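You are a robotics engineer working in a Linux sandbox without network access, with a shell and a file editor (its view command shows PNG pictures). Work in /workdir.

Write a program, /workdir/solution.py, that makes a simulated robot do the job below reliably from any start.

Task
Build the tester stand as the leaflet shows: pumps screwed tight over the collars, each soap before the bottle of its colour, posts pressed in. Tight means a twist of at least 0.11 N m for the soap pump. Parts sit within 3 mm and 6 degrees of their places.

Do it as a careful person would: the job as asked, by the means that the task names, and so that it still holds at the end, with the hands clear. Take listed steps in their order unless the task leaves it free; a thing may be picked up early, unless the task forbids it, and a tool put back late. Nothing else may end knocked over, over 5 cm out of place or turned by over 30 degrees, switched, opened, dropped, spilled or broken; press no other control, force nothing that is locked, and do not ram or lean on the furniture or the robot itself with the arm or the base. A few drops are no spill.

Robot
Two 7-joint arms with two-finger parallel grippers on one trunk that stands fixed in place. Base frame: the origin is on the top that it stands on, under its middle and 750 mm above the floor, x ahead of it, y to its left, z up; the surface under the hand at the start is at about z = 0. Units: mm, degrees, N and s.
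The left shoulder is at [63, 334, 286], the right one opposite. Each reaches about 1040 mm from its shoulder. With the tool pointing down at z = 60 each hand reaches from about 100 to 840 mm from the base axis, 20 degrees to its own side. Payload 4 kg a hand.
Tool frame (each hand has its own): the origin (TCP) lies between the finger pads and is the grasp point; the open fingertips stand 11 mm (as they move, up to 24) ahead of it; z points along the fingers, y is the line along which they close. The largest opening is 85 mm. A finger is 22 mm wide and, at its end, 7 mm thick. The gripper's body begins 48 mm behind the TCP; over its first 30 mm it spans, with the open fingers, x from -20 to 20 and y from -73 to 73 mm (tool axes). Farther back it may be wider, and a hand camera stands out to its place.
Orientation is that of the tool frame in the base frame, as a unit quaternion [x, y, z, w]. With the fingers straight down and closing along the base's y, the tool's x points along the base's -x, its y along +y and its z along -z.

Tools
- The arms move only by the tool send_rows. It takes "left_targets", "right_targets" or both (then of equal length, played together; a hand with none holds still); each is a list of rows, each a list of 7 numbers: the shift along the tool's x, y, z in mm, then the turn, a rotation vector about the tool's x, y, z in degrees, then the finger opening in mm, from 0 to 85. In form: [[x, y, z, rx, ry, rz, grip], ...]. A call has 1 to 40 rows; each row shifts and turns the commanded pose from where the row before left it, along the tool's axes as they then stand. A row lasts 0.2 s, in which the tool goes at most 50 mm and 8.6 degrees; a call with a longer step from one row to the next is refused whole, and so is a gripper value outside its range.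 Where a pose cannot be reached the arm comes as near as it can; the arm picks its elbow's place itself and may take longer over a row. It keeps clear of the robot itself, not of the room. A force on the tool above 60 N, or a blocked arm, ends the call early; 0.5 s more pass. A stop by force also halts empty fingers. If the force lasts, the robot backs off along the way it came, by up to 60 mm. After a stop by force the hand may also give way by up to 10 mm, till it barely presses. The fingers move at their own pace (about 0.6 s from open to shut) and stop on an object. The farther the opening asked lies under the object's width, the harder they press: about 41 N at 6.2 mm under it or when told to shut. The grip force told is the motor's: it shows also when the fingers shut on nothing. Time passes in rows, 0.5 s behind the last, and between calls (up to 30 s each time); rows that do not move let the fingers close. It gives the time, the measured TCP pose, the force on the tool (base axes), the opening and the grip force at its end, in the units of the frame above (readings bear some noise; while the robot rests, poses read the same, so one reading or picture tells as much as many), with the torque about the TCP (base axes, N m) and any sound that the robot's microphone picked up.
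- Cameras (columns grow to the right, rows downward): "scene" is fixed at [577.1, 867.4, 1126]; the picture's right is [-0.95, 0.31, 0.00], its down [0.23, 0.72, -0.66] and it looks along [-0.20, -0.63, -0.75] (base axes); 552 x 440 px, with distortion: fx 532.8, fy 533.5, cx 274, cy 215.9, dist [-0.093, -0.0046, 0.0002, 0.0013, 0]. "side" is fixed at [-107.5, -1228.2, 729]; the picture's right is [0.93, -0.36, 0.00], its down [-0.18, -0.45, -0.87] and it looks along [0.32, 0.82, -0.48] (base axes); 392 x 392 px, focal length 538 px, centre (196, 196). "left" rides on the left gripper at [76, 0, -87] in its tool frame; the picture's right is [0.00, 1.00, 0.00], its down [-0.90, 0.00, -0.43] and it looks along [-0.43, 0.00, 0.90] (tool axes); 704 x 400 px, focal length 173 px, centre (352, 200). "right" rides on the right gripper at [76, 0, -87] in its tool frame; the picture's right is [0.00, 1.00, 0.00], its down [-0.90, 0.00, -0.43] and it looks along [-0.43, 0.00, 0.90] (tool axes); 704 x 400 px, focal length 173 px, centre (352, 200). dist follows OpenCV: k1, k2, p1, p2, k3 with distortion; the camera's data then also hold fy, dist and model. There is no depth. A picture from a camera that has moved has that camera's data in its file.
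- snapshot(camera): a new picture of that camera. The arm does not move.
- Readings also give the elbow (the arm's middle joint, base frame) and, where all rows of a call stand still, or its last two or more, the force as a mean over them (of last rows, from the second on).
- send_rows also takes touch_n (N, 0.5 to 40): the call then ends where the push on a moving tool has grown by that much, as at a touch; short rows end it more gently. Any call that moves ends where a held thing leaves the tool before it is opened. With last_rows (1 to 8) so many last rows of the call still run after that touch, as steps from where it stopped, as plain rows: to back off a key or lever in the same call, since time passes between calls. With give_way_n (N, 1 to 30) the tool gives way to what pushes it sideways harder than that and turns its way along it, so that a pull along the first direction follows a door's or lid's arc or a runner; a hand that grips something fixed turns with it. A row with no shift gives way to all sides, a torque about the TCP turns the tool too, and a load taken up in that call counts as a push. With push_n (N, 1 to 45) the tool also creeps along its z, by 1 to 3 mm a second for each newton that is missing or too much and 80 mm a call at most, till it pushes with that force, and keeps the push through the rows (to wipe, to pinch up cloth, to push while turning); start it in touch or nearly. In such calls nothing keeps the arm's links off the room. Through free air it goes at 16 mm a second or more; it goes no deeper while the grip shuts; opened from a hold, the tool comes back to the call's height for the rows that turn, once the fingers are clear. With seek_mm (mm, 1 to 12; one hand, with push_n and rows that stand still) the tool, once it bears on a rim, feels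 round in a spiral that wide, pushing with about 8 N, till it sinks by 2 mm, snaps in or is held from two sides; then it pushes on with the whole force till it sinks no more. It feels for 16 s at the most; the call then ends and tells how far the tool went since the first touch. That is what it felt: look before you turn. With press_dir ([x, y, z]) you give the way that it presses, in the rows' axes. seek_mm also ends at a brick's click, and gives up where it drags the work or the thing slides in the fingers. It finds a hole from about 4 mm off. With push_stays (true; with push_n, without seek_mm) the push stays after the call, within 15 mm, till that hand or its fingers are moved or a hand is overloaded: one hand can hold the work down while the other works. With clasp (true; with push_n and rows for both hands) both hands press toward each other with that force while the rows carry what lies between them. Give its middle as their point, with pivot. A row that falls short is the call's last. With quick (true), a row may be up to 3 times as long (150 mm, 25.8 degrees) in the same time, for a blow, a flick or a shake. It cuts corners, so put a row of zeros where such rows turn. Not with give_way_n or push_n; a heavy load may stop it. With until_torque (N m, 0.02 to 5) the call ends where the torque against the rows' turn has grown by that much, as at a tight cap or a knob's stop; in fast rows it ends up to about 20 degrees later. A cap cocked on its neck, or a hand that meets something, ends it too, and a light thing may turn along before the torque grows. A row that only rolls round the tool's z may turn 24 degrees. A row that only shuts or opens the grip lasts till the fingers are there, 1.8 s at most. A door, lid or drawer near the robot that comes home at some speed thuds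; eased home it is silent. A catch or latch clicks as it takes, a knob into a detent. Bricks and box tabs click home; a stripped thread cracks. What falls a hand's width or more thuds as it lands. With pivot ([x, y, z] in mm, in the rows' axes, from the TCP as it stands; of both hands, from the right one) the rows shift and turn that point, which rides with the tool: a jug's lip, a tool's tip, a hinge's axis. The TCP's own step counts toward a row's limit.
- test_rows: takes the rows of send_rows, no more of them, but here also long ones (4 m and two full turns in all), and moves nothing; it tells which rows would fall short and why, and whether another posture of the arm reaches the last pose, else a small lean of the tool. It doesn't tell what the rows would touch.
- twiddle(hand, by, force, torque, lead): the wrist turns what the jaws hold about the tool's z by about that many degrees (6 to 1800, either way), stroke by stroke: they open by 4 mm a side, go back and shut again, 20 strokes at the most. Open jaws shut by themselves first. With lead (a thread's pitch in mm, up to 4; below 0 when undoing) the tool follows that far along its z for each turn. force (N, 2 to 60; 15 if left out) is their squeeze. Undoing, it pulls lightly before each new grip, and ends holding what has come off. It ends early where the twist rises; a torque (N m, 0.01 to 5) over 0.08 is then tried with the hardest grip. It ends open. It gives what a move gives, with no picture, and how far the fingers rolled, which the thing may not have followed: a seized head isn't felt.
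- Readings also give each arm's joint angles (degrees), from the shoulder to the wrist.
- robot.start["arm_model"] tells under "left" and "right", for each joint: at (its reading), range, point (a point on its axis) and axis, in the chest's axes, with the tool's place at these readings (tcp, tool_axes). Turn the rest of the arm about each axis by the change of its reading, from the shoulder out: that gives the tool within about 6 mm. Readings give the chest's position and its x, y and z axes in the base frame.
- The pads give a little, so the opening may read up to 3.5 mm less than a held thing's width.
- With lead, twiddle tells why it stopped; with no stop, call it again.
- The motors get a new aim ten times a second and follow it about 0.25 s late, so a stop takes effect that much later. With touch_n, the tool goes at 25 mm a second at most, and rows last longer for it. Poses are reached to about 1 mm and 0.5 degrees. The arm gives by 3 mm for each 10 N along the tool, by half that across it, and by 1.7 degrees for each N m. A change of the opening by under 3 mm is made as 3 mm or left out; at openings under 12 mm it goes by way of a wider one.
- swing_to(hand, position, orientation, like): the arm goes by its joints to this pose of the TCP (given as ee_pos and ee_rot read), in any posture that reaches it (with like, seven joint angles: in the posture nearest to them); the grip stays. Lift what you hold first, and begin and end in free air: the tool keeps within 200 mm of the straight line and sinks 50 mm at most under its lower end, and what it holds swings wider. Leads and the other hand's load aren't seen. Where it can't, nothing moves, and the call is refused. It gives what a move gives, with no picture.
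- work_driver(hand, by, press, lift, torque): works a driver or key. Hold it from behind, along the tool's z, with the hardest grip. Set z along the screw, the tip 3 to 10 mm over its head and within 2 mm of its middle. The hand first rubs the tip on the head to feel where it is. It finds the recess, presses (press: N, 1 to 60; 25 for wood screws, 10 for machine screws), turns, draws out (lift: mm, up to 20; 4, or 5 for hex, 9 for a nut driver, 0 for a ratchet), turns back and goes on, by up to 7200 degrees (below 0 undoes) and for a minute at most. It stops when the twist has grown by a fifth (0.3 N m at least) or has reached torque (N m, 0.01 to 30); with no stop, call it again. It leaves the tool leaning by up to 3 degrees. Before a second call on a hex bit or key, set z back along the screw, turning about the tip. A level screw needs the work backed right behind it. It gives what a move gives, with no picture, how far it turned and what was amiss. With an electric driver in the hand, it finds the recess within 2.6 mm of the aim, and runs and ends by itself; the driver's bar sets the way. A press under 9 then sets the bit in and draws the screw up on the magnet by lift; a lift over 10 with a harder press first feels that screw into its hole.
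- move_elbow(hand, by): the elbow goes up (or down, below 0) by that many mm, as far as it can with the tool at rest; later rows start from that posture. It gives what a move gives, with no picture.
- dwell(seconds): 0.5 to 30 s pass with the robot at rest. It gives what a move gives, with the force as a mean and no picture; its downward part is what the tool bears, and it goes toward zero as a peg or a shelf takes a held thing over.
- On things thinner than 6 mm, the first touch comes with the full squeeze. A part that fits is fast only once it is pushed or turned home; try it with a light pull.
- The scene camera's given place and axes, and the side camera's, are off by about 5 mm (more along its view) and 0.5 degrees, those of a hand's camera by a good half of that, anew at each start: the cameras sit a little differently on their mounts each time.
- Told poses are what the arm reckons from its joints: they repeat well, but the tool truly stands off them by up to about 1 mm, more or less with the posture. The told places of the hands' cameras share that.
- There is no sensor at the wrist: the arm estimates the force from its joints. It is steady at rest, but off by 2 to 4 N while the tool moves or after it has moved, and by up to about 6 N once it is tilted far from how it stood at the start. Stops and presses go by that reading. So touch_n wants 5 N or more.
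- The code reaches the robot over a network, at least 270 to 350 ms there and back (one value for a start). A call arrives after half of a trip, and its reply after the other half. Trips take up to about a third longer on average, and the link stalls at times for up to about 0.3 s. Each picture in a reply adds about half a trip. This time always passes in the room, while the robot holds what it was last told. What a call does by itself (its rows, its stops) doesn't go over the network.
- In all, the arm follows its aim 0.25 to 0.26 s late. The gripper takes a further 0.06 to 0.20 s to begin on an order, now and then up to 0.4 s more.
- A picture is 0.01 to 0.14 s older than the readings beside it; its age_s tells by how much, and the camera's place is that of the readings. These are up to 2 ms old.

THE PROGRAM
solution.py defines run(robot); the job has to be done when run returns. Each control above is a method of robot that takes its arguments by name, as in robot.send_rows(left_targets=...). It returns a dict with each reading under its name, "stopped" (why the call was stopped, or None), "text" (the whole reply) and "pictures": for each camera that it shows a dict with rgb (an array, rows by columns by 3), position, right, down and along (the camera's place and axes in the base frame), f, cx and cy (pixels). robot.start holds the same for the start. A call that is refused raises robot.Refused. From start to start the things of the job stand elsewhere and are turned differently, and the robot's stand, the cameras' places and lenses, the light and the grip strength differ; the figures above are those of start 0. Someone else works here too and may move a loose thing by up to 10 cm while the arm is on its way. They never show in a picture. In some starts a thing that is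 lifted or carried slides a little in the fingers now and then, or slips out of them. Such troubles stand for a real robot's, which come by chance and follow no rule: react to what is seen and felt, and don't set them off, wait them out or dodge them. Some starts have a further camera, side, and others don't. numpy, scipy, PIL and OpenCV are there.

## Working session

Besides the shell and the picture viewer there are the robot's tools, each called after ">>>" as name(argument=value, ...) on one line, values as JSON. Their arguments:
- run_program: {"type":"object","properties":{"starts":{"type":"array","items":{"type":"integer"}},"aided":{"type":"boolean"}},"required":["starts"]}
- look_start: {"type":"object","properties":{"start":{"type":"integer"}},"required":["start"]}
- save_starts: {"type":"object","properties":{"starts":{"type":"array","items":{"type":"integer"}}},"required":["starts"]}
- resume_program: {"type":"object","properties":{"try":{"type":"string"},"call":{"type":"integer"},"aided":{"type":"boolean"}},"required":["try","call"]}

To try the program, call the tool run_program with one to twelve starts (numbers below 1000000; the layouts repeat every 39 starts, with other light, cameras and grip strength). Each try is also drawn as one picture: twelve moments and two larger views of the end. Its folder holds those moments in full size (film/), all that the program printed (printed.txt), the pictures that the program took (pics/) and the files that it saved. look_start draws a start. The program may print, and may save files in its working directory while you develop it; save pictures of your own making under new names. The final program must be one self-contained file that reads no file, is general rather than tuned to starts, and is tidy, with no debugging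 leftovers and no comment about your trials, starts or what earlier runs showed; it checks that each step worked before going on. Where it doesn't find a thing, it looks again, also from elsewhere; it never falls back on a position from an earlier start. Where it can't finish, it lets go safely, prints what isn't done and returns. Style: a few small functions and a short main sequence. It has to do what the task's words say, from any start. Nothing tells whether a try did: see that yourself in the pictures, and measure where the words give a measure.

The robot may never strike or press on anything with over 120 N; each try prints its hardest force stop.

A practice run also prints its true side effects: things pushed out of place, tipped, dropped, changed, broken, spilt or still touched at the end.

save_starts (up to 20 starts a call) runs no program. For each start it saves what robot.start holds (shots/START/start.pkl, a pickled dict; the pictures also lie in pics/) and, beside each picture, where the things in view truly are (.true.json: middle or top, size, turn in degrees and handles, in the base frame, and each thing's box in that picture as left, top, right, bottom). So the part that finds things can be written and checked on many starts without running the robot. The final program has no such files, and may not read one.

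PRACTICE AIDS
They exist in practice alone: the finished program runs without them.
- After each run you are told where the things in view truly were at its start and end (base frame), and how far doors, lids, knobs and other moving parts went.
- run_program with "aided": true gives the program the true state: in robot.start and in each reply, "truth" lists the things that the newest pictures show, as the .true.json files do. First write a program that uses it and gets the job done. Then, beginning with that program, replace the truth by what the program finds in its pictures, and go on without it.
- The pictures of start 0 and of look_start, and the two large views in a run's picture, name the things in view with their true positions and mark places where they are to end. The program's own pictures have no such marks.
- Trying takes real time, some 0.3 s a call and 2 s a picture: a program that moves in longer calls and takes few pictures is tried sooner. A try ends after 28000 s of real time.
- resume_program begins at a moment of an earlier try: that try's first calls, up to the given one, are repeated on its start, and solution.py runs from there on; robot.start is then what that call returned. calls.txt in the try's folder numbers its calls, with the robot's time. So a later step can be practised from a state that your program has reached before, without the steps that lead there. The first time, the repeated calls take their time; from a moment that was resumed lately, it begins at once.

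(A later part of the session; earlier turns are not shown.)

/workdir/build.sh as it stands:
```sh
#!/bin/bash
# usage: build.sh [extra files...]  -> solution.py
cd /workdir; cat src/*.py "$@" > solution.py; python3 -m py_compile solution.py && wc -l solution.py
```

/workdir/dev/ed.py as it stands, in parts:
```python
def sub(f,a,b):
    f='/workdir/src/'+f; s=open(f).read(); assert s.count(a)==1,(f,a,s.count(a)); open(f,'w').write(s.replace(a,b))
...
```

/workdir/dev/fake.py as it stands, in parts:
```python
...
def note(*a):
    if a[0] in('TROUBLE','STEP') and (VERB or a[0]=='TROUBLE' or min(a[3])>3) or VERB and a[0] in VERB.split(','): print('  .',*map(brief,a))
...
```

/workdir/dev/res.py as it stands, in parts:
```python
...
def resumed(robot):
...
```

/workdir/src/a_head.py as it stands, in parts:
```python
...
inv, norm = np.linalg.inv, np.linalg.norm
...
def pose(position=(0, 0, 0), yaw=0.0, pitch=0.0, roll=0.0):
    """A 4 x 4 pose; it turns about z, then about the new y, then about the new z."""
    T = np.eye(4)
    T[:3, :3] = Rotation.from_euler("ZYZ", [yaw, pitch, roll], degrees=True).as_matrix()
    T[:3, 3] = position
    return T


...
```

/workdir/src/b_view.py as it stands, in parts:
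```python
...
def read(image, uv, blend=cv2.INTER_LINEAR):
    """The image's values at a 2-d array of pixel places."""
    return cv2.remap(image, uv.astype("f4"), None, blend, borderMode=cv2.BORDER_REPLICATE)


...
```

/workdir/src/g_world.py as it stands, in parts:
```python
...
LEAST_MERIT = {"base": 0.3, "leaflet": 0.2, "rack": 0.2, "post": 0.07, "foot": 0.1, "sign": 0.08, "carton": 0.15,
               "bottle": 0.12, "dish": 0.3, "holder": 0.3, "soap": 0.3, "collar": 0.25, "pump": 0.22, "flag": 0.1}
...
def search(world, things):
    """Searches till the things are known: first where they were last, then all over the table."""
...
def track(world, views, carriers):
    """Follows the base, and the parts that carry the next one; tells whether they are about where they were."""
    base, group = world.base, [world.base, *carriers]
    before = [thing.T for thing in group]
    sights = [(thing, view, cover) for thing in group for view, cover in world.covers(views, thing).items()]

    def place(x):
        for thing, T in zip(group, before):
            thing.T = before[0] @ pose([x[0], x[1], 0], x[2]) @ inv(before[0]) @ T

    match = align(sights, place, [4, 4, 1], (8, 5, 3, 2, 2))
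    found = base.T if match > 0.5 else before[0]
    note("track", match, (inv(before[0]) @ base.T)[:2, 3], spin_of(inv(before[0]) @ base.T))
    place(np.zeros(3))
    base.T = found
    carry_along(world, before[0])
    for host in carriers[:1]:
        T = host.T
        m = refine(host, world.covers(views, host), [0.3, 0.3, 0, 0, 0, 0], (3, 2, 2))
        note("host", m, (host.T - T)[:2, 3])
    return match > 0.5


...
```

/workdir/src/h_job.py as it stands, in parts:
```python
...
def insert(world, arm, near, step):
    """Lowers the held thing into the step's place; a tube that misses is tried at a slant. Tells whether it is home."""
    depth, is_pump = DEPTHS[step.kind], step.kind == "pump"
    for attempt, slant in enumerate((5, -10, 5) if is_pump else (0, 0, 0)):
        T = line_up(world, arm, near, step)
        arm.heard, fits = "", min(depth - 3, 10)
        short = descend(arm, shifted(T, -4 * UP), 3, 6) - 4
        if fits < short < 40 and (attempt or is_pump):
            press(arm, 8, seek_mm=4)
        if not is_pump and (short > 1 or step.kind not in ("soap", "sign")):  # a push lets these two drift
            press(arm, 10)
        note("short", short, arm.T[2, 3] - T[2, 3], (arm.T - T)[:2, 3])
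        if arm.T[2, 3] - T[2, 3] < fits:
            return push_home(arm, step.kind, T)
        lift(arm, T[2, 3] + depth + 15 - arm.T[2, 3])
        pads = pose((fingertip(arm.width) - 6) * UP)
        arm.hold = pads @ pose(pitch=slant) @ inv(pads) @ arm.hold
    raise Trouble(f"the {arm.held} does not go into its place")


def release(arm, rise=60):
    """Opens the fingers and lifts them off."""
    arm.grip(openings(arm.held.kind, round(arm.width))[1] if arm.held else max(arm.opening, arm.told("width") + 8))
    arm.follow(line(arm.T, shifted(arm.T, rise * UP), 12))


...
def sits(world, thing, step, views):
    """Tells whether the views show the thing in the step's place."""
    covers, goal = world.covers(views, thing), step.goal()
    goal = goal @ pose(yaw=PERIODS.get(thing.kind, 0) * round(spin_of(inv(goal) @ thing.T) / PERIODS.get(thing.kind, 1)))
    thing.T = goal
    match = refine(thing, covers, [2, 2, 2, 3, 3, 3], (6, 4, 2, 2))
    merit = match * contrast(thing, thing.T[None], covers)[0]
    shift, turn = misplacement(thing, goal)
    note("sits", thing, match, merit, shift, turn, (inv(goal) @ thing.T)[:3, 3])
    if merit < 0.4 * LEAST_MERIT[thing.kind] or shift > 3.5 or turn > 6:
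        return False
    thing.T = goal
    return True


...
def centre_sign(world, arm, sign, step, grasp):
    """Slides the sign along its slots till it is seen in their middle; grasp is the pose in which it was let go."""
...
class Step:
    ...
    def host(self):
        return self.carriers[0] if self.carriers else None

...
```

>>> resume_program(try="032_start0", call=215, aided=true)

```text
start 0: the program ran to its end; ended at 1339 s after 150 calls; force stops 0; side effects: none; picture: runs/033_start0/film.png
truly, at the start (base frame, mm): tester stand base middle [328.0, -116.0, 18.0], turned 84.0 degrees; ginger tester bottle middle [191.0, 422.0, 46.0], turned 128.0 degrees; tester collar middle [256.0, 334.0, 5.0], turned -77.0 degrees; soap dish middle [154.0, -68.0, 9.0], turned -102.0 degrees; round ginger soap middle [284.0, -424.0, 11.0], turned 176.0 degrees; lotus tester bottle middle [326.0, 163.0, 46.0], turned -105.0 degrees; tester collar middle [149.0, 81.0, 5.0], turned 65.0 degrees; soap dish middle [336.0, -519.0, 9.0], turned -158.0 degrees; round lotus soap middle [536.0, -341.0, 11.0], turned -17.0 degrees; seaweed tester bottle middle [180.0, 147.0, 46.0], turned 87.0 degrees; tester collar middle [60.0, 194.0, 5.0], turned 10.0 degrees; soap dish middle [233.0, -349.0, 9.0], turned -27.0 degrees; round seaweed soap middle [223.0, -513.0, 11.0], turned -66.0 degrees; scent strip holder middle [421.0, -459.0, 37.0], turned 32.0 degrees; hand care sign middle [465.0, -370.0, 36.0], turned -90.0 degrees; soap pump middle [232.0, 266.0, 12.0], turned -37.0 degrees
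truly, at the end (base frame, mm): tester stand base middle [328.0, -116.0, 18.0], turned 84.0 degrees; ginger tester bottle middle [298.0, -220.0, 58.0], turned 176.0 degrees; tester collar middle [314.0, -77.0, 87.0], turned 180.0 degrees; soap dish middle [154.0, -68.0, 9.0], turned -102.0 degrees; round ginger soap middle [284.0, -424.0, 11.0], turned 176.0 degrees; lotus tester bottle middle [305.0, -149.0, 58.0], turned 174.0 degrees; tester collar middle [298.0, -221.0, 87.0], turned 15.0 degrees; soap dish middle [336.0, -519.0, 9.0], turned -158.0 degrees; round lotus soap middle [536.0, -341.0, 11.0], turned -17.0 degrees; seaweed tester bottle middle [313.0, -76.0, 58.0], turned 174.0 degrees; tester collar middle [305.0, -149.0, 87.0], turned 94.0 degrees; soap dish middle [233.0, -349.0, 9.0], turned -27.0 degrees; round seaweed soap middle [223.0, -513.0, 11.0], turned -66.0 degrees; scent strip holder middle [421.0, -459.0, 37.0], turned 32.0 degrees; hand care sign middle [465.0, -370.0, 36.0], turned -90.0 degrees; soap pump middle [232.0, 266.0, 12.0], turned -37.0 degrees
0 -4.998526629328069 {'t': 1038.1, 'n': 291, 'pics': 5}
1 0.015986558153031183 {'t': 1338.5, 'n': 365, 'pics': 9}
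```

```bash
cd /workdir; grep -E "^#" runs/033_start0/log.txt | grep -vE " (track|host) " | cut -c1-170; sed -n 5,22p runs/033_start0/log.txt | cut -c1-170
```

```text
#217 t740 c2 pump 0.95 0.99  0.00 [0.2 0.8 95.1 yaw -4.6 lean 2.9] 92.00 nozzle -88.46
#221 t757 c3 undo 180.00 557.50  [-2.7  0.7  0.7] [-0.  -0.4 -0.2]
#227 t778 c4 undo 180.00 377.50  [-0.5  1.5 -0.7] [-0.1  0.1 -0.2]
#233 t799 c5 undo 180.00 197.50  [-2.2  0.7  0.5] [-0.2 -0.4 -0.1]
#239 t820 c6 undo 180.00 17.50  [-0.5  2.8 -0.1] [-0.2 -0.2 -0.2]
#245 t832 c7 undo 17.50 0.00  [-1.2  0.8  2.1] [-0.2 -0.3 -0.3]
#249 t840 c8 pump 0.96 0.99  0.00 [0.4 -0.5 100.6 yaw 10.2 lean 1.7] 98.50 nozzle -73.66
#255 t874 c8 seat 1.16 0.30  0.00 [ 1.4 -0.4]
#259 t882 c10 pump 0.97 0.99  0.00 [0.7 -0.3 100.9 yaw 9.9 lean 2.3] 98.50 nozzle -73.99
#265 t916 c10 seat 1.49 0.30  -0.20 [ 0.8 -1.4]
#269 t924 c11 pump 0.96 0.99  0.00 [0.8 -0.4 100.9 yaw 2.9 lean 2.3] 98.50 nozzle -80.97
#272 t942 c12 stroke -180.00 180.00  180.00 None [-0.8  0.9 -1.7]
#276 t965 c13 stroke -180.00 180.00  360.00 None [ 0.1  1.4 -1.2]
#280 t986 c14 stroke -180.00 180.00  540.00 None [-0.2  1.1 -1.1]
#284 t1008 c14 stroke -180.00 180.00  720.00 None [ 0.1  1.  -0.9]
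#288 t1032 c15 stroke -180.00 2.00  722.00 the twist at the wrist rose to the torque asked for [0.5 0.4 0.8]
#291 t1038 c16 pump 0.95 0.99  0.00 [0.2 0.7 95.5 yaw -1.1 lean 2.6] 92.48 nozzle -85.00
#295 t1055 c17 undo 180.00 557.50  [-0.3  2.3  2.2] [ 0.3 -0.2 -0.2]
#301 t1076 c18 undo 180.00 377.50  [-1.1  1.4  1.8] [-0.1 -0.2 -0.2]
#307 t1097 c19 undo 180.00 197.50  [-0.9  0.5  1. ] [-0.1 -0.2 -0.2]
#313 t1118 c19 undo 180.00 17.50  [-1.1  1.4 -0.2] [-0.2 -0.  -0.1]
#319 t1131 c20 undo 17.50 0.00  [0.1 0.8 3.7] [-0.1 -0.2 -0.2]
#323 t1139 c21 pump 0.97 0.99  0.00 [0.4 -0.2 100.3 yaw 12.9 lean 1.8] 98.50 nozzle -70.98
#329 t1173 c22 seat -1.52 0.10  -0.30 [-0.1 -1. ]
#333 t1181 c23 pump 0.91 0.99  0.00 [0.7 0.2 100.6 yaw 14.5 lean 2.5] 98.50 nozzle -69.39
#339 t1216 c24 seat -3.11 0.20  -0.10 [ 0.4 -0.7]
#343 t1224 c25 pump 0.97 0.99  0.00 [0.3 0.5 100.9 yaw 4.8 lean 3.0] 98.50 nozzle -79.00
#346 t1242 c26 stroke -180.00 180.00  180.00 None [-0.2  1.2 -1. ]
#350 t1264 c27 stroke -180.00 180.00  360.00 None [ 0.5  0.8 -0.9]
#354 t1287 c28 stroke -180.00 180.00  540.00 None [-0.3  0.7 -0.5]
#358 t1308 c29 stroke -180.00 180.00  720.00 None [-0.4  1.6 -1.1]
#362 t1333 c29 stroke -180.00 2.00  722.00 the twist at the wrist rose to the torque asked for [ 0.3  0.2 -0.2]
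#365 t1338 c30 pump 0.92 0.99  0.00 [0.6 0.2 94.5 yaw -6.1 lean 2.7] 92.48 nozzle -90.02
#217 t740 c2 pump 0.95 0.99  0.00 [0.2 0.8 95.1 yaw -4.6 lean 2.9] 92.00 nozzle -88.46
  218 t746 l send_  [298.5 -219.9 179.2 yaw 175.5 lean 0.1] w43.5 F[-3.2  0.8  0.2] q3 -42 q7 99 
  219 t750 l send_ {'touch_n': 8} [299.1 -220.1 120.3 yaw 175.8 lean 0.1] w43.5 F[0.3 0.5 0.9] q3 -40 q7 97 
  220 t751 l send_  [298.9 -220.3 120.5 yaw 175.3 lean 0.0] w28.7 F[-0.3  1.   1.5] q3 -40 q7 97 
  221 t757 l send_  [297.7 -219.8 122.1 yaw -4.4 lean 0.1] w28.7 F[-2.7  0.7  0.7] q3 2 q7 -61 
#221 t757 c3 undo 180.00 557.50  [-2.7  0.7  0.7] [-0.  -0.4 -0.2]
  222 t758 l send_  [298.1 -219.9 122.3 yaw -4.2 lean 0.0] w44.0 F[-1.9  1.1  0.6] q3 2 q7 -61 
  223 t760 l send_  [298.3 -219.6 172.6 yaw -4.2 lean 0.1] w44.0 F[-2.1  0.2  2.9] q3 2 q7 -61 
  224 t767 l send_  [298.3 -220.2 180.6 yaw 175.1 lean 0.2] w44.0 F[ 1.3  0.  -0.4] q3 -39 q7 101 
  225 t771 l send_ {'touch_n': 8} [298.2 -220.2 121.2 yaw 175.3 lean 0.4] w44.0 F[-1.1  1.4 -0.5] q3 -37 q7 99 
  226 t772 l send_  [298.1 -220.2 121.4 yaw 175.3 lean 0.4] w28.7 F[-0.9  1.5  0.2] q3 -37 q7 99 
  227 t778 l send_  [298.0 -219.7 123.9 yaw -4.4 lean 0.1] w28.7 F[-0.5  1.5 -0.7] q3 5 q7 -60 
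#227 t778 c4 undo 180.00 377.50  [-0.5  1.5 -0.7] [-0.1  0.1 -0.2]
  228 t779 l send_  [298.1 -219.8 124.1 yaw -4.4 lean 0.2] w44.0 F[-0.1  1.7  0.8] q3 5 q7 -59 
  229 t781 l send_  [298.3 -219.9 173.8 yaw -4.4 lean 0.2] w44.0 F[-2.9  1.7 -0.8] q3 5 q7 -60 
  230 t788 l send_  [297.9 -219.6 182.0 yaw 175.4 lean 0.4] w44.0 F[-0.3  0.6 -0.1] q3 -36 q7 102 
  231 t791 l send_ {'touch_n': 8} [298.9 -220.2 123.4 yaw 175.5 lean 0.4] w44.0 F[0.1 2.6 2.1] q3 -35 q7 100 
  232 t793 l send_  [298.8 -220.4 123.8 yaw 175.5 lean 0.4] w28.7 F[0.2 2.4 2.3] q3 -35 q7 100 
```

```bash
cd /workdir; cat > dev/x5.py <<'EOF'
def run(robot):
    w,steps=resumed(robot); step=steps[-1]; arm=w.active; sign=arm.held
    arm.hold=arm.hold@pose([2.2,0,0])
    home=insert(w,arm,arm.T,step); grasp=arm.T; release(arm)
    centre_sign(w,arm,sign,step,grasp)
EOF
python3 dev/res.py 032s0 564 dev/x5.py
```

```text
1852 solution.py
state of 564
```

>>> resume_program(try="032_start0", call=564, aided=true)

```text
start 0: the program ran to its end; ended at 1912 s after 13 calls; force stops 0; side effects: none; picture: runs/034_start0/film.png
truly, at the start (base frame, mm): tester stand base middle [328.0, -116.0, 18.0], turned 84.0 degrees; ginger tester bottle middle [191.0, 422.0, 46.0], turned 128.0 degrees; tester collar middle [256.0, 334.0, 5.0], turned -77.0 degrees; soap dish middle [154.0, -68.0, 9.0], turned -102.0 degrees; round ginger soap middle [284.0, -424.0, 11.0], turned 176.0 degrees; lotus tester bottle middle [326.0, 163.0, 46.0], turned -105.0 degrees; tester collar middle [149.0, 81.0, 5.0], turned 65.0 degrees; soap dish middle [336.0, -519.0, 9.0], turned -158.0 degrees; round lotus soap middle [536.0, -341.0, 11.0], turned -17.0 degrees; seaweed tester bottle middle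 [180.0, 147.0, 46.0], turned 87.0 degrees; tester collar middle [60.0, 194.0, 5.0], turned 10.0 degrees; soap dish middle [233.0, -349.0, 9.0], turned -27.0 degrees; round seaweed soap middle [223.0, -513.0, 11.0], turned -66.0 degrees; scent strip holder middle [421.0, -459.0, 37.0], turned 32.0 degrees; hand care sign middle [465.0, -370.0, 36.0], turned -90.0 degrees; soap pump middle [232.0, 266.0, 12.0], turned -37.0 degrees
truly, at the end (base frame, mm): tester stand base middle [341.0, -107.0, 18.0], turned 86.0 degrees; ginger tester bottle middle [314.0, -212.0, 58.0], turned 176.0 degrees; tester collar middle [325.0, -68.0, 87.0], turned -176.0 degrees; soap dish middle [211.0, -131.0, 28.0], turned -96.0 degrees; round ginger soap middle [284.0, -424.0, 11.0], turned 176.0 degrees; lotus tester bottle middle [320.0, -139.0, 58.0], turned 176.0 degrees; tester collar middle [313.0, -211.0, 87.0], turned 16.0 degrees; soap dish middle [383.0, -158.0, 28.0], turned -49.0 degrees; round lotus soap middle [385.0, -156.0, 35.0], turned 12.0 degrees; seaweed tester bottle middle [325.0, -68.0, 58.0], turned 177.0 degrees; tester collar middle [320.0, -139.0, 87.0], turned 98.0 degrees; soap dish middle [233.0, -349.0, 9.0], turned -27.0 degrees; round seaweed soap middle [215.0, -522.0, 11.0], turned -65.0 degrees; scent strip holder middle [351.0, 26.0, 56.0], turned 133.0 degrees; hand care sign middle [241.0, -116.0, 49.0], turned 87.0 degrees; soap pump middle [324.0, -140.0, 76.0], turned 83.0 degrees
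```

```bash
cd /workdir; cat runs/034_start0/log.txt | cut -c1-170 | head -30; cat runs/034_start0/printed.txt
```

```text
  565 t1892 r send_  [249.3 -110.5 247.3 yaw 83.9 lean 4.9] w2.7 F[ 0.6 -0.7 -0.3] q3 -34 q7 26 
  566 r look
#566 t1892 c2 track 0.60 [ -4.3 -10.6] ERR [ -3.2 -15.9  -0. ] tilt 0 1.69
  567 t1895 r send_ {'touch_n': 8} [258.9 -118.2 224.0 yaw 85.4 lean 5.5] w2.7 F[-0.3 -2.  -1.1] q3 -33 q7 27 
  568 r look
#568 t1895 c2 track 0.61 [-0.8 -0.2] ERR [ -3.1 -16.7  -0. ] tilt 0 0.07
  569 t1899 r send_ {'touch_n': 6} [259.0 -118.3 197.4 yaw 85.9 lean 5.0] w2.7 F[-2.2 -3.2 -0.2] q3 -32 q7 26 
#569 t1899 c2 short -4.30 -4.30  [-0.   0.8]
  570 t1900 r send_  [259.1 -118.2 197.5 yaw 85.9 lean 5.0] w10.0 F[-2.2 -3.3  0.4] q3 -32 q7 26 heard: thud
  571 t1902 r send_  [259.3 -119.1 257.9 yaw 85.9 lean 4.9] w10.0 F[ 0.1 -2.6  1. ] q3 -33 q7 31 
  572 t1905 r send_  [328.4 -123.4 258.6 yaw 85.9 lean 4.8] w10.0 F[ 0.  -3.2 -1.8] q3 -30 q7 37 
  573 r look
  574 t1909 r send_  [188.6 -113.9 257.5 yaw 85.9 lean 4.8] w10.0 F[-1.2 -0.3 -1.7] q3 -37 q7 24 
  575 r look
  576 t1911 r send_  [261.0 -119.8 257.5 yaw 86.0 lean 5.2] w10.0 F[ 0.3 -1.7  1.1] q3 -32 q7 32 
  577 r look
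#577 t1911 c3 track 0.48 [0.3 0.1] ERR [ -3.2 -16.4  -0. ] tilt 0 -0.04
#577 t1911 c3 sits sign 0.19 ERR [ 21.2  -1.7 119.3] tilt 69 0.03 3.30 2.43 [ 1.3 -2.3  1.3]
#577 t1911 c3 beside -0.57 
```

```bash
cd /workdir; cat > /tmp/q.py <<'EOF'
import re,glob,numpy as np,collections
S=collections.defaultdict(list); SH=collections.defaultdict(list); TR=[]
for f in glob.glob('/workdir/runs/03[12]*/log.txt'):
    kind=None; tr=[]
    for l in open(f):
        if not l.startswith('#'): continue
        m=re.search(r' STEP (?:\w+ )?(\w+) at',l)
        if m: kind=m.group(1)
        m=re.search(r' sits (?:\w+ )?(\w+) ([\d.]+) (?:ERR \[[^]]*\] tilt \S+)? ?(-?[\d.]+) ',l)
        if m: S[m.group(1)].append((float(m.group(2)),float(m.group(3))))
        m=re.search(r' short (\S+) (\S+)',l)
        if m: SH[kind].append(float(m.group(2)))
        m=re.search(r' track ([\d.]+)',l)
        if m: tr.append((float(m.group(1)),kind))
    tr.sort(); print(f.split('/')[-2],np.median([t[0] for t in tr]),tr[:4])
for k,a in S.items(): a=np.array(a); print(k,len(a),np.sort(a[:,0])[:7],np.sort(a[:,1])[:7],np.median(a,0))
for k,a in SH.items(): print(k,np.sort(a)[:6],np.median(a),np.sort(a)[-6:])
EOF
python3 /tmp/q.py
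```

```text
032_start38 0.9 [(0.5, 'dish'), (0.64, 'soap'), (0.72, 'holder'), (0.72, 'pump')]
032_start12 0.885 [(0.58, 'dish'), (0.68, 'pump'), (0.69, 'dish'), (0.69, 'holder')]
032_start33 0.89 [(0.53, 'dish'), (0.7, 'dish'), (0.73, 'post'), (0.73, 'soap')]
031_start31 0.9 [(0.64, 'pump'), (0.69, 'pump'), (0.71, 'dish'), (0.71, 'dish')]
032_start35 0.88 [(0.65, 'holder'), (0.66, 'holder'), (0.67, 'holder'), (0.68, 'pump')]
031_start9 0.85 [(0.58, 'bottle'), (0.58, 'bottle'), (0.63, 'soap'), (0.68, 'soap')]
032_start10 0.88 [(0.64, 'pump'), (0.67, 'holder'), (0.69, 'post'), (0.69, 'post')]
031_start30 0.9 [(0.69, 'holder'), (0.71, 'holder'), (0.73, 'collar'), (0.74, 'collar')]
031_start11 0.91 [(0.64, 'pump'), (0.71, 'holder'), (0.71, 'pump'), (0.73, 'soap')]
032_start4 0.9 [(0.77, 'collar'), (0.77, 'soap'), (0.78, 'holder'), (0.78, 'pump')]
031_start27 0.92 [(0.65, 'holder'), (0.65, 'holder'), (0.71, 'pump'), (0.72, 'holder')]
031_start24 0.84 [(0.67, 'bottle'), (0.69, 'bottle'), (0.69, 'bottle'), (0.7, 'collar')]
031_start25 0.91 [(0.69, 'pump'), (0.73, 'pump'), (0.74, 'pump'), (0.75, 'holder')]
032_start37 0.75 [(0.43, 'pump'), (0.44, 'pump'), (0.44, 'pump'), (0.46, 'dish')]
031_start2 0.9 [(0.65, 'pump'), (0.66, 'pump'), (0.68, 'pump'), (0.7, 'pump')]
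032_start5 0.9 [(0.7, 'pump'), (0.71, 'pump'), (0.75, 'pump'), (0.76, 'pump')]
032_start34 0.91 [(0.56, 'pump'), (0.58, 'pump'), (0.62, 'soap'), (0.65, 'holder')]
032_start0 0.89 [(0.67, 'pump'), (0.71, 'pump'), (0.72, 'holder'), (0.72, 'pump')]
031_start32 0.91 [(0.65, 'dish'), (0.68, 'holder'), (0.7, 'pump'), (0.73, 'pump')]
032_start36 0.9 [(0.71, 'holder'), (0.72, 'dish'), (0.72, 'holder'), (0.75, 'holder')]
031_start19 0.89 [(0.66, 'holder'), (0.69, 'post'), (0.7, 'holder'), (0.71, 'pump')]
031_start21 0.88 [(0.69, 'dish'), (0.69, 'soap'), (0.75, 'holder'), (0.75, 'pump')]
032_start1 0.87 [(0.58, 'collar'), (0.6, 'dish'), (0.65, 'collar'), (0.67, 'post')]
031_start26 0.9 [(0.66, 'bottle'), (0.66, 'pump'), (0.67, 'holder'), (0.69, 'dish')]
bottle 72 [0.51 0.52 0.57 0.57 0.59 0.6  0.61] [0.14 0.17 0.19 0.21 0.21 0.21 0.22] [0.745 0.33 ]
collar 72 [0.56 0.56 0.6  0.64 0.65 0.66 0.66] [0.18 0.21 0.24 0.25 0.26 0.28 0.29] [0.82 0.47]
dish 72 [0.85 0.91 0.95 0.99 1.   1.   1.  ] [0.26 0.29 0.39 0.39 0.4  0.43 0.45] [1.   0.48]
soap 72 [0.57 0.61 0.68 0.69 0.7  0.72 0.74] [0.12 0.18 0.19 0.2  0.2  0.2  0.2 ] [0.845 0.245]
holder 24 [0.61 0.71 0.76 0.77 0.77 0.77 0.81] [0.5  0.61 0.63 0.63 0.64 0.67 0.68] [0.855 0.72 ]
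sign 27 [0.53 0.55 0.58 0.6  0.61 0.62 0.63] [0.24 0.25 0.27 0.31 0.32 0.33 0.34] [0.67 0.39]
bottle [-4.53 -4.13 -1.75 -1.65 -0.4  -0.4 ] -0.05 [ 0.3   0.49  4.1   4.3  20.4  20.7 ]
collar [-2.32 -0.8  -0.62 -0.5  -0.4  -0.4 ] -0.1 [ 0.2  0.2  0.2  0.4  0.5 21.7]
pump [-4.1  -2.74 -2.43 -2.43 -2.14 -2.01] -0.18 [22.87 63.06 65.97 74.43 74.63 74.85]
dish [-2.33 -0.6  -0.4  -0.4  -0.3  -0.3 ] 0.1 [3.9  4.08 4.2  4.27 4.4  5.4 ]
soap [-2.43 -0.9  -0.6  -0.6  -0.6  -0.5 ] -0.2 [0.5  0.6  0.7  0.9  1.58 2.3 ]
holder [-2.57 -2.44 -2.38 -2.36 -2.32 -0.4 ] -0.1 [ 0.1   0.2   0.26 13.4  13.6  18.72]
post [0.9  1.2  1.26 1.3  1.4  1.6 ] 4.055 [24.93 25.   25.1  25.46 25.65 26.35]
sign [-1.2 -0.3 -0.2 -0.2 -0.2 -0.1] 0.0 [0.1 0.1 0.2 0.3 0.3 9.2]
```

```bash
cd /workdir; cat > /tmp/e3.py <<'EOF'
exec(open('/workdir/dev/ed.py').read())
sub('h_job.py','''(short > 1 or step.kind''','''(abs(short) > 1 or step.kind''')
sub('h_job.py','''        if arm.T[2, 3] - T[2, 3] < fits:
''','''        if -8 < arm.T[2, 3] - T[2, 3] < fits:
''')
sub('h_job.py','''    if merit < 0.4 * LEAST_MERIT[thing.kind] or shift''','''    if match < 0.4 or merit < 0.08 or shift''')
sub('g_world.py','''        note("host", m, (host.T - T)[:2, 3])
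    return match > 0.5
''','''        note("host", m, (host.T - T)[:2, 3])
    return match > 0.5 and norm((found - before[0])[:3, 3]) < 6
''')
EOF
python3 /tmp/e3.py; ./build.sh dev/dbg.py dev/cap.py; sed -i 's/^def rested.*//' dev/fake.py; time python3 dev/fake.py 032_start0 2>&1 | tail
```

```text
1830 solution.py
  . STEP pump at [-106, 19] [506.7 319.7 17.2 yaw -132.0 lean 78.0] [inf 5.3 3.4] inf None
  . STEP pump at [-34, 19] [218.3 255.6 16.1 yaw -127.1 lean 90.6] [inf 5.8] 6.35 None
   no route right [263.9 199.8 102.0 yaw 52.9 lean 20.6] [152.3 284.3 32.0 yaw 52.9 lean 20.6] [ 72.7  36.7   0.  100.7  17.   24.1 -34.2] [ 87.1  49.7   0.   89.   26.4  26.5 -56.4]
   no route right [263.9 199.8 102.0 yaw 52.9 lean 20.6] [152.3 284.3 32.0 yaw 52.9 lean 20.6] [ 72.7  36.7   0.  100.7  17.   24.1 -34.2] [ 87.1  49.7   0.   89.   26.4  26.5 -56.4]
   no route right [263.9 199.8 102.0 yaw 52.9 lean 20.6] [152.3 284.3 32.0 yaw 52.9 lean 20.6] [ 72.7  36.7   0.  100.7  17.   24.1 -34.2] [ 87.1  49.7   0.   89.   26.4  26.5 -56.4]
  . STEP pump at [38, 19] [511.8 207.5 14.4 yaw -126.7 lean 90.2] [inf] 7.74 None
  . STEP pump at [38, 19] [155.5 65.0 14.4 yaw 0.0 lean 90.0] [3.7] inf None
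032_start0 not done [] cpu 110 robot 1164 calls 363
real	1m51.308s
user	1m47.220s
sys	0m4.086s
```

>>> run_program(starts=[37,4,6,7,8,13,14,16,17,18,20,22], aided=true)

```text
start 37: the simulator could not run this start; take another

start 4: the program ran to its end; ended at 2179 s after 576 calls; force stops 0; side effects: none; picture: runs/035_start4/film.png
truly, at the start (base frame, mm): tester stand base middle [335.0, 87.0, 18.0], turned -133.0 degrees; ginger tester bottle middle [600.0, 359.0, 46.0], turned 29.0 degrees; tester collar middle [631.0, 443.0, 5.0], turned 13.0 degrees; soap dish middle [-2.0, 206.0, 9.0], turned -55.0 degrees; round ginger soap middle [69.0, 138.0, 11.0], turned -20.0 degrees; lotus tester bottle middle [239.0, 389.0, 46.0], turned 166.0 degrees; tester collar middle [205.0, 306.0, 5.0], turned 77.0 degrees; soap dish middle [-69.0, -198.0, 9.0], turned 12.0 degrees; round lotus soap middle [178.0, -246.0, 11.0], turned 39.0 degrees; seaweed tester bottle middle [447.0, 319.0, 46.0], turned -71.0 degrees; tester collar middle [371.0, 346.0, 5.0], turned -113.0 degrees; soap dish middle [-101.0, 55.0, 9.0], turned -120.0 degrees; round seaweed soap middle [149.0, 193.0, 11.0], turned -93.0 degrees; scent strip holder middle [111.0, -19.0, 37.0], turned -38.0 degrees; hand care sign middle [142.0, -138.0, 36.0], turned -156.0 degrees; soap pump middle [604.0, 161.0, 10.0], turned -67.0 degrees
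truly, at the end (base frame, mm): tester stand base middle [335.0, 88.0, 18.0], turned -133.0 degrees; ginger tester bottle middle [422.0, 152.0, 58.0], turned -42.0 degrees; tester collar middle [421.0, 152.0, 87.0], turned -21.0 degrees; soap dish middle [362.0, 209.0, 21.0], turned 85.0 degrees; round ginger soap middle [363.0, 208.0, 28.0], turned 38.0 degrees; lotus tester bottle middle [372.0, 100.0, 58.0], turned -132.0 degrees; tester collar middle [322.0, 46.0, 87.0], turned 114.0 degrees; soap dish middle [313.0, 156.0, 21.0], turned 43.0 degrees; round lotus soap middle [311.0, 155.0, 28.0], turned -176.0 degrees; seaweed tester bottle middle [323.0, 46.0, 58.0], turned -133.0 degrees; tester collar middle [373.0, 100.0, 87.0], turned -122.0 degrees; soap dish middle [264.0, 103.0, 21.0], turned 110.0 degrees; round seaweed soap middle [263.0, 102.0, 28.0], turned -127.0 degrees; scent strip holder middle [273.0, -6.0, 49.0], turned -6.0 degrees; hand care sign middle [393.0, 33.0, 167.0], turned -133.0 degrees; soap pump middle [604.0, 161.0, 10.0], turned -67.0 degrees
pump at [-34, 19]: the pump slipped out of the fingers
pump at [38, 19]: no hand gets at the pump
pump at [38, 19]: no hand gets at the pump
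pump at [38, 19]: no hand gets at the pump
pump at [38, 19]: no hand gets at the pump
pump at [38, 19]: no hand gets at the pump
pump at [38, 19]: no hand gets at the pump
pump at [38, 19]: no hand gets at the pump
pump at [38, 19]: no hand gets at the pump
pump at [38, 19]: no hand gets at the pump
not done: [pump at [38, 19]]
{'t': 2179.3, 'n': 576, 'pics': 164} 507

start 6: the simulator could not run this start; take another

start 7: the program ran to its end; ended at 2461 s after 647 calls; force stops 0; side effects: none; picture: runs/035_start7/film.png
truly, at the start (base frame, mm): tester stand base middle [395.0, -17.0, 18.0], turned -91.0 degrees; ginger tester bottle middle [384.0, 440.0, 46.0], turned 171.0 degrees; tester collar middle [425.0, 358.0, 5.0], turned 74.0 degrees; soap dish middle [320.0, -304.0, 9.0], turned -107.0 degrees; round ginger soap middle [388.0, -412.0, 11.0], turned -159.0 degrees; lotus tester bottle middle [244.0, 172.0, 46.0], turned 108.0 degrees; tester collar middle [444.0, 458.0, 5.0], turned 88.0 degrees; soap dish middle [192.0, -134.0, 9.0], turned 85.0 degrees; round lotus soap middle [208.0, -332.0, 11.0], turned -29.0 degrees; seaweed tester bottle middle [352.0, 270.0, 46.0], turned 162.0 degrees; tester collar middle [422.0, 200.0, 5.0], turned 44.0 degrees; soap dish middle [307.0, -474.0, 9.0], turned 69.0 degrees; round seaweed soap middle [401.0, -297.0, 11.0], turned 104.0 degrees; scent strip holder middle [168.0, -488.0, 37.0], turned 3.0 degrees; hand care sign middle [534.0, -361.0, 36.0], turned -94.0 degrees; soap pump middle [241.0, 432.0, 12.0], turned -137.0 degrees
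truly, at the end (base frame, mm): tester stand base middle [395.0, -17.0, 18.0], turned -91.0 degrees; ginger tester bottle middle [415.0, 89.0, 58.0], turned 91.0 degrees; tester collar middle [413.0, 17.0, 87.0], turned 23.0 degrees; soap dish middle [331.0, -54.0, 21.0], turned -32.0 degrees; round ginger soap middle [334.0, 90.0, 28.0], turned -87.0 degrees; lotus tester bottle middle [414.0, 17.0, 58.0], turned -89.0 degrees; tester collar middle [414.0, -56.0, 87.0], turned 80.0 degrees; soap dish middle [332.0, 18.0, 21.0], turned -79.0 degrees; round lotus soap middle [333.0, 17.0, 28.0], turned 169.0 degrees; seaweed tester bottle middle [413.0, -55.0, 58.0], turned 91.0 degrees; tester collar middle [414.0, 90.0, 87.0], turned 120.0 degrees; soap dish middle [333.0, 89.0, 21.0], turned -144.0 degrees; round seaweed soap middle [332.0, -54.0, 28.0], turned 126.0 degrees; scent strip holder middle [413.0, -129.0, 49.0], turned 44.0 degrees; hand care sign middle [474.0, -17.0, 167.0], turned -91.0 degrees; soap pump middle [410.0, 89.0, 76.0], turned -88.0 degrees
collar at [38, 19]: the fingers did not get hold of the collar
not done: []
{'t': 2460.7, 'n': 647, 'pics': 143} 249

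start 8: the program ran to its end; ended at 2867 s after 785 calls; force stops 0; side effects: none; picture: runs/035_start8/film.png
truly, at the start (base frame, mm): tester stand base middle [411.0, -62.0, 18.0], turned -90.0 degrees; ginger tester bottle middle [382.0, 374.0, 46.0], turned -28.0 degrees; tester collar middle [120.0, 132.0, 5.0], turned -17.0 degrees; soap dish middle [412.0, -408.0, 9.0], turned 118.0 degrees; round ginger soap middle [362.0, -574.0, 11.0], turned -91.0 degrees; lotus tester bottle middle [652.0, 261.0, 46.0], turned 78.0 degrees; tester collar middle [242.0, 327.0, 5.0], turned -102.0 degrees; soap dish middle [173.0, -275.0, 9.0], turned 87.0 degrees; round lotus soap middle [212.0, -67.0, 11.0], turned -8.0 degrees; seaweed tester bottle middle [316.0, 425.0, 46.0], turned -7.0 degrees; tester collar middle [377.0, 151.0, 5.0], turned 24.0 degrees; soap dish middle [473.0, -524.0, 9.0], turned -118.0 degrees; round seaweed soap middle [392.0, -275.0, 11.0], turned -132.0 degrees; scent strip holder middle [217.0, -431.0, 37.0], turned 23.0 degrees; hand care sign middle [571.0, -383.0, 36.0], turned -98.0 degrees; soap pump middle [408.0, 299.0, 12.0], turned 140.0 degrees
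truly, at the end (base frame, mm): tester stand base middle [411.0, -62.0, 18.0], turned -90.0 degrees; ginger tester bottle middle [429.0, 44.0, 58.0], turned -88.0 degrees; tester collar middle [430.0, -27.0, 87.0], turned 33.0 degrees; soap dish middle [348.0, -28.0, 21.0], turned -124.0 degrees; round ginger soap middle [349.0, 44.0, 28.0], turned 12.0 degrees; lotus tester bottle middle [430.0, -28.0, 58.0], turned 2.0 degrees; tester collar middle [431.0, -99.0, 87.0], turned -115.0 degrees; soap dish middle [348.0, -100.0, 21.0], turned -86.0 degrees; round lotus soap middle [346.0, -25.0, 28.0], turned 92.0 degrees; seaweed tester bottle middle [430.0, -100.0, 58.0], turned 2.0 degrees; tester collar middle [429.0, 45.0, 87.0], turned 2.0 degrees; soap dish middle [348.0, 43.0, 21.0], turned -113.0 degrees; round seaweed soap middle [350.0, -101.0, 28.0], turned 153.0 degrees; scent strip holder middle [431.0, -174.0, 49.0], turned 41.0 degrees; hand care sign middle [571.0, -383.0, 36.0], turned -98.0 degrees; soap pump middle [426.0, -100.0, 76.0], turned -93.0 degrees
sign at [0, 79]: no hand gets at the sign
sign at [0, 79]: no hand gets at the sign
sign at [0, 79]: no hand gets at the sign
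sign at [0, 79]: no hand gets at the sign
sign at [0, 79]: no hand gets at the sign
sign at [0, 79]: no hand gets at the sign
sign at [0, 79]: no hand gets at the sign
sign at [0, 79]: no hand gets at the sign
sign at [0, 79]: no hand gets at the sign
not done: [sign at [0, 79]]
{'t': 2866.6, 'n': 785, 'pics': 180} 297

start 13: the program ran to its end; ended at 2181 s after 590 calls; force stops 0; side effects: none; picture: runs/035_start13/film.png
truly, at the start (base frame, mm): tester stand base middle [346.0, 163.0, 18.0], turned 91.0 degrees; ginger tester bottle middle [156.0, 290.0, 46.0], turned -68.0 degrees; tester collar middle [679.0, 456.0, 5.0], turned 40.0 degrees; soap dish middle [616.0, -114.0, 9.0], turned -172.0 degrees; round ginger soap middle [165.0, -22.0, 11.0], turned -27.0 degrees; lotus tester bottle middle [632.0, 572.0, 46.0], turned -26.0 degrees; tester collar middle [175.0, 143.0, 5.0], turned 34.0 degrees; soap dish middle [366.0, -65.0, 9.0], turned -60.0 degrees; round lotus soap middle [330.0, -217.0, 11.0], turned 68.0 degrees; seaweed tester bottle middle [604.0, 427.0, 46.0], turned -66.0 degrees; tester collar middle [227.0, 422.0, 5.0], turned -13.0 degrees; soap dish middle [142.0, -185.0, 9.0], turned 175.0 degrees; round seaweed soap middle [243.0, -72.0, 11.0], turned 75.0 degrees; scent strip holder middle [178.0, -282.0, 37.0], turned 38.0 degrees; hand care sign middle [454.0, -150.0, 36.0], turned -103.0 degrees; soap pump middle [268.0, 596.0, 12.0], turned 170.0 degrees
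truly, at the end (base frame, mm): tester stand base middle [346.0, 163.0, 18.0], turned 91.0 degrees; ginger tester bottle middle [329.0, 57.0, 58.0], turned 2.0 degrees; tester collar middle [328.0, 57.0, 87.0], turned -153.0 degrees; soap dish middle [409.0, 202.0, 21.0], turned -115.0 degrees; round ginger soap middle [410.0, 59.0, 28.0], turned -21.0 degrees; lotus tester bottle middle [327.0, 129.0, 58.0], turned -87.0 degrees; tester collar middle [327.0, 130.0, 87.0], turned 130.0 degrees; soap dish middle [411.0, 58.0, 21.0], turned -83.0 degrees; round lotus soap middle [409.0, 131.0, 28.0], turned 70.0 degrees; seaweed tester bottle middle [326.0, 201.0, 58.0], turned -177.0 degrees; tester collar middle [327.0, 201.0, 87.0], turned -136.0 degrees; soap dish middle [409.0, 131.0, 21.0], turned 106.0 degrees; round seaweed soap middle [408.0, 203.0, 28.0], turned 77.0 degrees; scent strip holder middle [325.0, 275.0, 49.0], turned -2.0 degrees; hand care sign middle [265.0, 161.0, 167.0], turned -89.0 degrees; soap pump middle [332.0, 129.0, 76.0], turned 90.0 degrees
dish at [38, -62]: the dish slipped out of the fingers
not done: []
{'t': 2180.4, 'n': 590, 'pics': 154} 268

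start 14: the program ran to its end; ended at 1992 s after 548 calls; force stops 0; side effects: none; picture: runs/035_start14/film.png
truly, at the start (base frame, mm): tester stand base middle [338.0, 88.0, 18.0], turned -92.0 degrees; ginger tester bottle middle [312.0, 409.0, 46.0], turned -121.0 degrees; tester collar middle [158.0, 509.0, 5.0], turned 67.0 degrees; soap dish middle [386.0, -279.0, 9.0], turned -135.0 degrees; round ginger soap middle [271.0, -391.0, 11.0], turned -133.0 degrees; lotus tester bottle middle [159.0, 313.0, 46.0], turned -120.0 degrees; tester collar middle [146.0, 170.0, 5.0], turned 70.0 degrees; soap dish middle [122.0, 54.0, 9.0], turned 2.0 degrees; round lotus soap middle [116.0, -84.0, 11.0], turned 51.0 degrees; seaweed tester bottle middle [76.0, 422.0, 46.0], turned 26.0 degrees; tester collar middle [348.0, 311.0, 5.0], turned -13.0 degrees; soap dish middle [322.0, -154.0, 9.0], turned -89.0 degrees; round seaweed soap middle [549.0, -229.0, 11.0], turned 70.0 degrees; scent strip holder middle [258.0, -224.0, 37.0], turned -86.0 degrees; hand care sign middle [466.0, -268.0, 36.0], turned -90.0 degrees; soap pump middle [304.0, 333.0, 12.0], turned 140.0 degrees
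truly, at the end (base frame, mm): tester stand base middle [338.0, 88.0, 18.0], turned -92.0 degrees; ginger tester bottle middle [361.0, 193.0, 58.0], turned 179.0 degrees; tester collar middle [355.0, 50.0, 87.0], turned -39.0 degrees; soap dish middle [280.0, 196.0, 21.0], turned 35.0 degrees; round ginger soap middle [280.0, 195.0, 28.0], turned 2.0 degrees; lotus tester bottle middle [358.0, 122.0, 58.0], turned -92.0 degrees; tester collar middle [359.0, 122.0, 87.0], turned 173.0 degrees; soap dish middle [277.0, 125.0, 21.0], turned 62.0 degrees; round lotus soap middle [277.0, 125.0, 28.0], turned -11.0 degrees; seaweed tester bottle middle [356.0, 49.0, 58.0], turned 179.0 degrees; tester collar middle [362.0, 192.0, 87.0], turned 16.0 degrees; soap dish middle [273.0, 53.0, 21.0], turned -11.0 degrees; round seaweed soap middle [274.0, 50.0, 28.0], turned -177.0 degrees; scent strip holder middle [354.0, -25.0, 49.0], turned -150.0 degrees; hand care sign middle [418.0, 85.0, 167.0], turned -92.0 degrees; soap pump middle [351.0, 49.0, 76.0], turned -89.0 degrees
collar at [-34, 19]: the fingers did not get hold of the collar
not done: []
{'t': 1992.3, 'n': 548, 'pics': 137} 238

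start 16: the program ran to its end; ended at 2332 s after 626 calls; force stops 0; side effects: none; picture: runs/035_start16/film.png
truly, at the start (base frame, mm): tester stand base middle [385.0, 98.0, 18.0], turned -87.0 degrees; ginger tester bottle middle [141.0, 426.0, 46.0], turned -150.0 degrees; tester collar middle [136.0, 275.0, 5.0], turned 179.0 degrees; soap dish middle [319.0, -166.0, 9.0], turned 79.0 degrees; round ginger soap middle [445.0, -213.0, 11.0], turned 163.0 degrees; lotus tester bottle middle [603.0, 567.0, 46.0], turned 117.0 degrees; tester collar middle [214.0, 206.0, 5.0], turned -35.0 degrees; soap dish middle [632.0, -251.0, 9.0], turned -27.0 degrees; round lotus soap middle [679.0, -159.0, 11.0], turned -132.0 degrees; seaweed tester bottle middle [331.0, 471.0, 46.0], turned -9.0 degrees; tester collar middle [241.0, 324.0, 5.0], turned -145.0 degrees; soap dish middle [295.0, -405.0, 9.0], turned 90.0 degrees; round seaweed soap middle [140.0, -202.0, 11.0], turned -102.0 degrees; scent strip holder middle [182.0, -1.0, 37.0], turned -28.0 degrees; hand care sign middle [526.0, -235.0, 36.0], turned -78.0 degrees; soap pump middle [290.0, 417.0, 12.0], turned 96.0 degrees
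truly, at the end (base frame, mm): tester stand base middle [385.0, 98.0, 18.0], turned -87.0 degrees; ginger tester bottle middle [399.0, 205.0, 58.0], turned -176.0 degrees; tester collar middle [403.0, 134.0, 87.0], turned -170.0 degrees; soap dish middle [321.0, 130.0, 21.0], turned -178.0 degrees; round ginger soap middle [318.0, 202.0, 28.0], turned 99.0 degrees; lotus tester bottle middle [403.0, 133.0, 58.0], turned 94.0 degrees; tester collar middle [398.0, 205.0, 87.0], turned 61.0 degrees; soap dish middle [318.0, 202.0, 21.0], turned 92.0 degrees; round lotus soap middle [322.0, 129.0, 28.0], turned 134.0 degrees; seaweed tester bottle middle [406.0, 61.0, 58.0], turned 4.0 degrees; tester collar middle [406.0, 61.0, 87.0], turned -72.0 degrees; soap dish middle [324.0, 57.0, 21.0], turned -115.0 degrees; round seaweed soap middle [325.0, 58.0, 28.0], turned -145.0 degrees; scent strip holder middle [410.0, -13.0, 49.0], turned -35.0 degrees; hand care sign middle [465.0, 102.0, 167.0], turned -87.0 degrees; soap pump middle [398.0, 133.0, 76.0], turned -85.0 degrees
not done: []
{'t': 2332.2, 'n': 626, 'pics': 148} 265

start 17: the program did not end by itself; ended at 124 s after 34 calls; force stops 0; side effects: none; picture: runs/035_start17/film.png
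truly, at the start (base frame, mm): tester stand base middle [398.0, -8.0, 18.0], turned -92.0 degrees; ginger tester bottle middle [593.0, 370.0, 46.0], turned 35.0 degrees; tester collar middle [397.0, 397.0, 5.0], turned -35.0 degrees; soap dish middle [347.0, -361.0, 9.0], turned -168.0 degrees; round ginger soap middle [316.0, -446.0, 11.0], turned -108.0 degrees; lotus tester bottle middle [628.0, 279.0, 46.0], turned -27.0 degrees; tester collar middle [311.0, 443.0, 5.0], turned -138.0 degrees; soap dish middle [168.0, -40.0, 9.0], turned -31.0 degrees; round lotus soap middle [236.0, 52.0, 11.0], turned -118.0 degrees; seaweed tester bottle middle [151.0, 66.0, 46.0], turned 171.0 degrees; tester collar middle [245.0, 168.0, 5.0], turned -139.0 degrees; soap dish middle [294.0, -239.0, 9.0], turned -68.0 degrees; round seaweed soap middle [192.0, -316.0, 11.0], turned -114.0 degrees; scent strip holder middle [620.0, -269.0, 37.0], turned 71.0 degrees; hand care sign middle [478.0, -347.0, 36.0], turned -121.0 degrees; soap pump middle [410.0, 232.0, 12.0], turned -5.0 degrees
truly, at the end (base frame, mm): tester stand base middle [398.0, -8.0, 18.0], turned -92.0 degrees; ginger tester bottle middle [593.0, 370.0, 46.0], turned 35.0 degrees; tester collar middle [397.0, 397.0, 5.0], turned -35.0 degrees; soap dish middle [347.0, -361.0, 9.0], turned -168.0 degrees; round ginger soap middle [316.0, -446.0, 11.0], turned -108.0 degrees; lotus tester bottle middle [628.0, 279.0, 46.0], turned -27.0 degrees; tester collar middle [311.0, 443.0, 5.0], turned -138.0 degrees; soap dish middle [168.0, -40.0, 9.0], turned -31.0 degrees; round lotus soap middle [236.0, 52.0, 11.0], turned -118.0 degrees; seaweed tester bottle middle [151.0, 66.0, 46.0], turned 171.0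 degrees; tester collar middle [245.0, 168.0, 5.0], turned -139.0 degrees; soap dish middle [294.0, -239.0, 9.0], turned -68.0 degrees; round seaweed soap middle [192.0, -316.0, 11.0], turned -114.0 degrees; scent strip holder middle [620.0, -269.0, 37.0], turned 71.0 degrees; hand care sign middle [478.0, -347.0, 36.0], turned -121.0 degrees; soap pump middle [410.0, 232.0, 12.0], turned -5.0 degrees

start 18: the simulator could not run this start; take another

start 20: the program ran to its end; ended at 2144 s after 601 calls; force stops 0; side effects: none; picture: runs/035_start20/film.png
truly, at the start (base frame, mm): tester stand base middle [402.0, 142.0, 18.0], turned -91.0 degrees; ginger tester bottle middle [410.0, 584.0, 46.0], turned 6.0 degrees; tester collar middle [265.0, 593.0, 5.0], turned 145.0 degrees; soap dish middle [268.0, -150.0, 9.0], turned 81.0 degrees; round ginger soap middle [156.0, -278.0, 11.0], turned -127.0 degrees; lotus tester bottle middle [293.0, 474.0, 46.0], turned -71.0 degrees; tester collar middle [253.0, 272.0, 5.0], turned 61.0 degrees; soap dish middle [196.0, 60.0, 9.0], turned 17.0 degrees; round lotus soap middle [451.0, -300.0, 11.0], turned -111.0 degrees; seaweed tester bottle middle [190.0, 175.0, 46.0], turned -80.0 degrees; tester collar middle [316.0, 337.0, 5.0], turned -170.0 degrees; soap dish middle [405.0, -224.0, 9.0], turned -92.0 degrees; round seaweed soap middle [114.0, 40.0, 11.0], turned -93.0 degrees; scent strip holder middle [449.0, -104.0, 37.0], turned -19.0 degrees; hand care sign middle [547.0, -206.0, 36.0], turned -68.0 degrees; soap pump middle [542.0, 460.0, 55.0], turned -90.0 degrees
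truly, at the end (base frame, mm): tester stand base middle [402.0, 142.0, 18.0], turned -91.0 degrees; ginger tester bottle middle [422.0, 247.0, 58.0], turned 1.0 degrees; tester collar middle [422.0, 247.0, 87.0], turned 61.0 degrees; soap dish middle [341.0, 249.0, 21.0], turned 145.0 degrees; round ginger soap middle [342.0, 249.0, 28.0], turned -71.0 degrees; lotus tester bottle middle [421.0, 175.0, 58.0], turned -90.0 degrees; tester collar middle [421.0, 176.0, 87.0], turned 155.0 degrees; soap dish middle [338.0, 104.0, 21.0], turned 17.0 degrees; round lotus soap middle [340.0, 177.0, 28.0], turned 9.0 degrees; seaweed tester bottle middle [420.0, 103.0, 58.0], turned 0.0 degrees; tester collar middle [419.0, 103.0, 87.0], turned 128.0 degrees; soap dish middle [340.0, 178.0, 21.0], turned 81.0 degrees; round seaweed soap middle [339.0, 105.0, 28.0], turned -9.0 degrees; scent strip holder middle [419.0, 29.0, 49.0], turned -102.0 degrees; hand care sign middle [481.0, 141.0, 167.0], turned -91.0 degrees; soap pump middle [417.0, 175.0, 76.0], turned -90.0 degrees
pump at [38, 19]: no hand gets at the pump
yellow soap at [-106, -62]: the fingers did not get hold of the yellow soap
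not done: []
{'t': 2143.7, 'n': 601, 'pics': 153} 271

start 22: the program ran to its end; ended at 2386 s after 670 calls; force stops 0; side effects: none; picture: runs/035_start22/film.png
truly, at the start (base frame, mm): tester stand base middle [417.0, -64.0, 18.0], turned 94.0 degrees; ginger tester bottle middle [114.0, 109.0, 46.0], turned -136.0 degrees; tester collar middle [172.0, 29.0, 5.0], turned 112.0 degrees; soap dish middle [158.0, -78.0, 9.0], turned 15.0 degrees; round ginger soap middle [341.0, -330.0, 11.0], turned -145.0 degrees; lotus tester bottle middle [354.0, 321.0, 46.0], turned -115.0 degrees; tester collar middle [240.0, -54.0, 5.0], turned 29.0 degrees; soap dish middle [441.0, -476.0, 9.0], turned -3.0 degrees; round lotus soap middle [249.0, -415.0, 11.0], turned -92.0 degrees; seaweed tester bottle middle [339.0, 234.0, 46.0], turned -69.0 degrees; tester collar middle [597.0, 270.0, 5.0], turned -35.0 degrees; soap dish middle [313.0, -530.0, 9.0], turned -150.0 degrees; round seaweed soap middle [468.0, -327.0, 11.0], turned 5.0 degrees; scent strip holder middle [159.0, -293.0, 37.0], turned 154.0 degrees; hand care sign middle [537.0, -402.0, 36.0], turned -94.0 degrees; soap pump middle [296.0, 276.0, 43.0], turned 35.0 degrees
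truly, at the end (base frame, mm): tester stand base middle [417.0, -65.0, 18.0], turned 94.0 degrees; ginger tester bottle middle [406.0, -172.0, 58.0], turned 96.0 degrees; tester collar middle [406.0, -171.0, 87.0], turned 51.0 degrees; soap dish middle [487.0, -166.0, 21.0], turned 19.0 degrees; round ginger soap middle [486.0, -166.0, 28.0], turned -148.0 degrees; lotus tester bottle middle [400.0, -100.0, 58.0], turned -84.0 degrees; tester collar middle [401.0, -100.0, 87.0], turned 30.0 degrees; soap dish middle [482.0, -93.0, 21.0], turned 112.0 degrees; round lotus soap middle [481.0, -94.0, 28.0], turned -138.0 degrees; seaweed tester bottle middle [395.0, -28.0, 58.0], turned -84.0 degrees; tester collar middle [395.0, -29.0, 87.0], turned -146.0 degrees; soap dish middle [477.0, -22.0, 21.0], turned -47.0 degrees; round seaweed soap middle [477.0, -22.0, 28.0], turned 83.0 degrees; scent strip holder middle [391.0, 46.0, 49.0], turned 132.0 degrees; hand care sign middle [339.0, -70.0, 167.0], turned 94.0 degrees; soap pump middle [405.0, -100.0, 76.0], turned 92.0 degrees
pump at [-106, 19]: no hand gets at the pump
dish at [38, -62]: the fingers did not get hold of the dish
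not done: []
{'t': 2386.2, 'n': 670, 'pics': 162} 301
```

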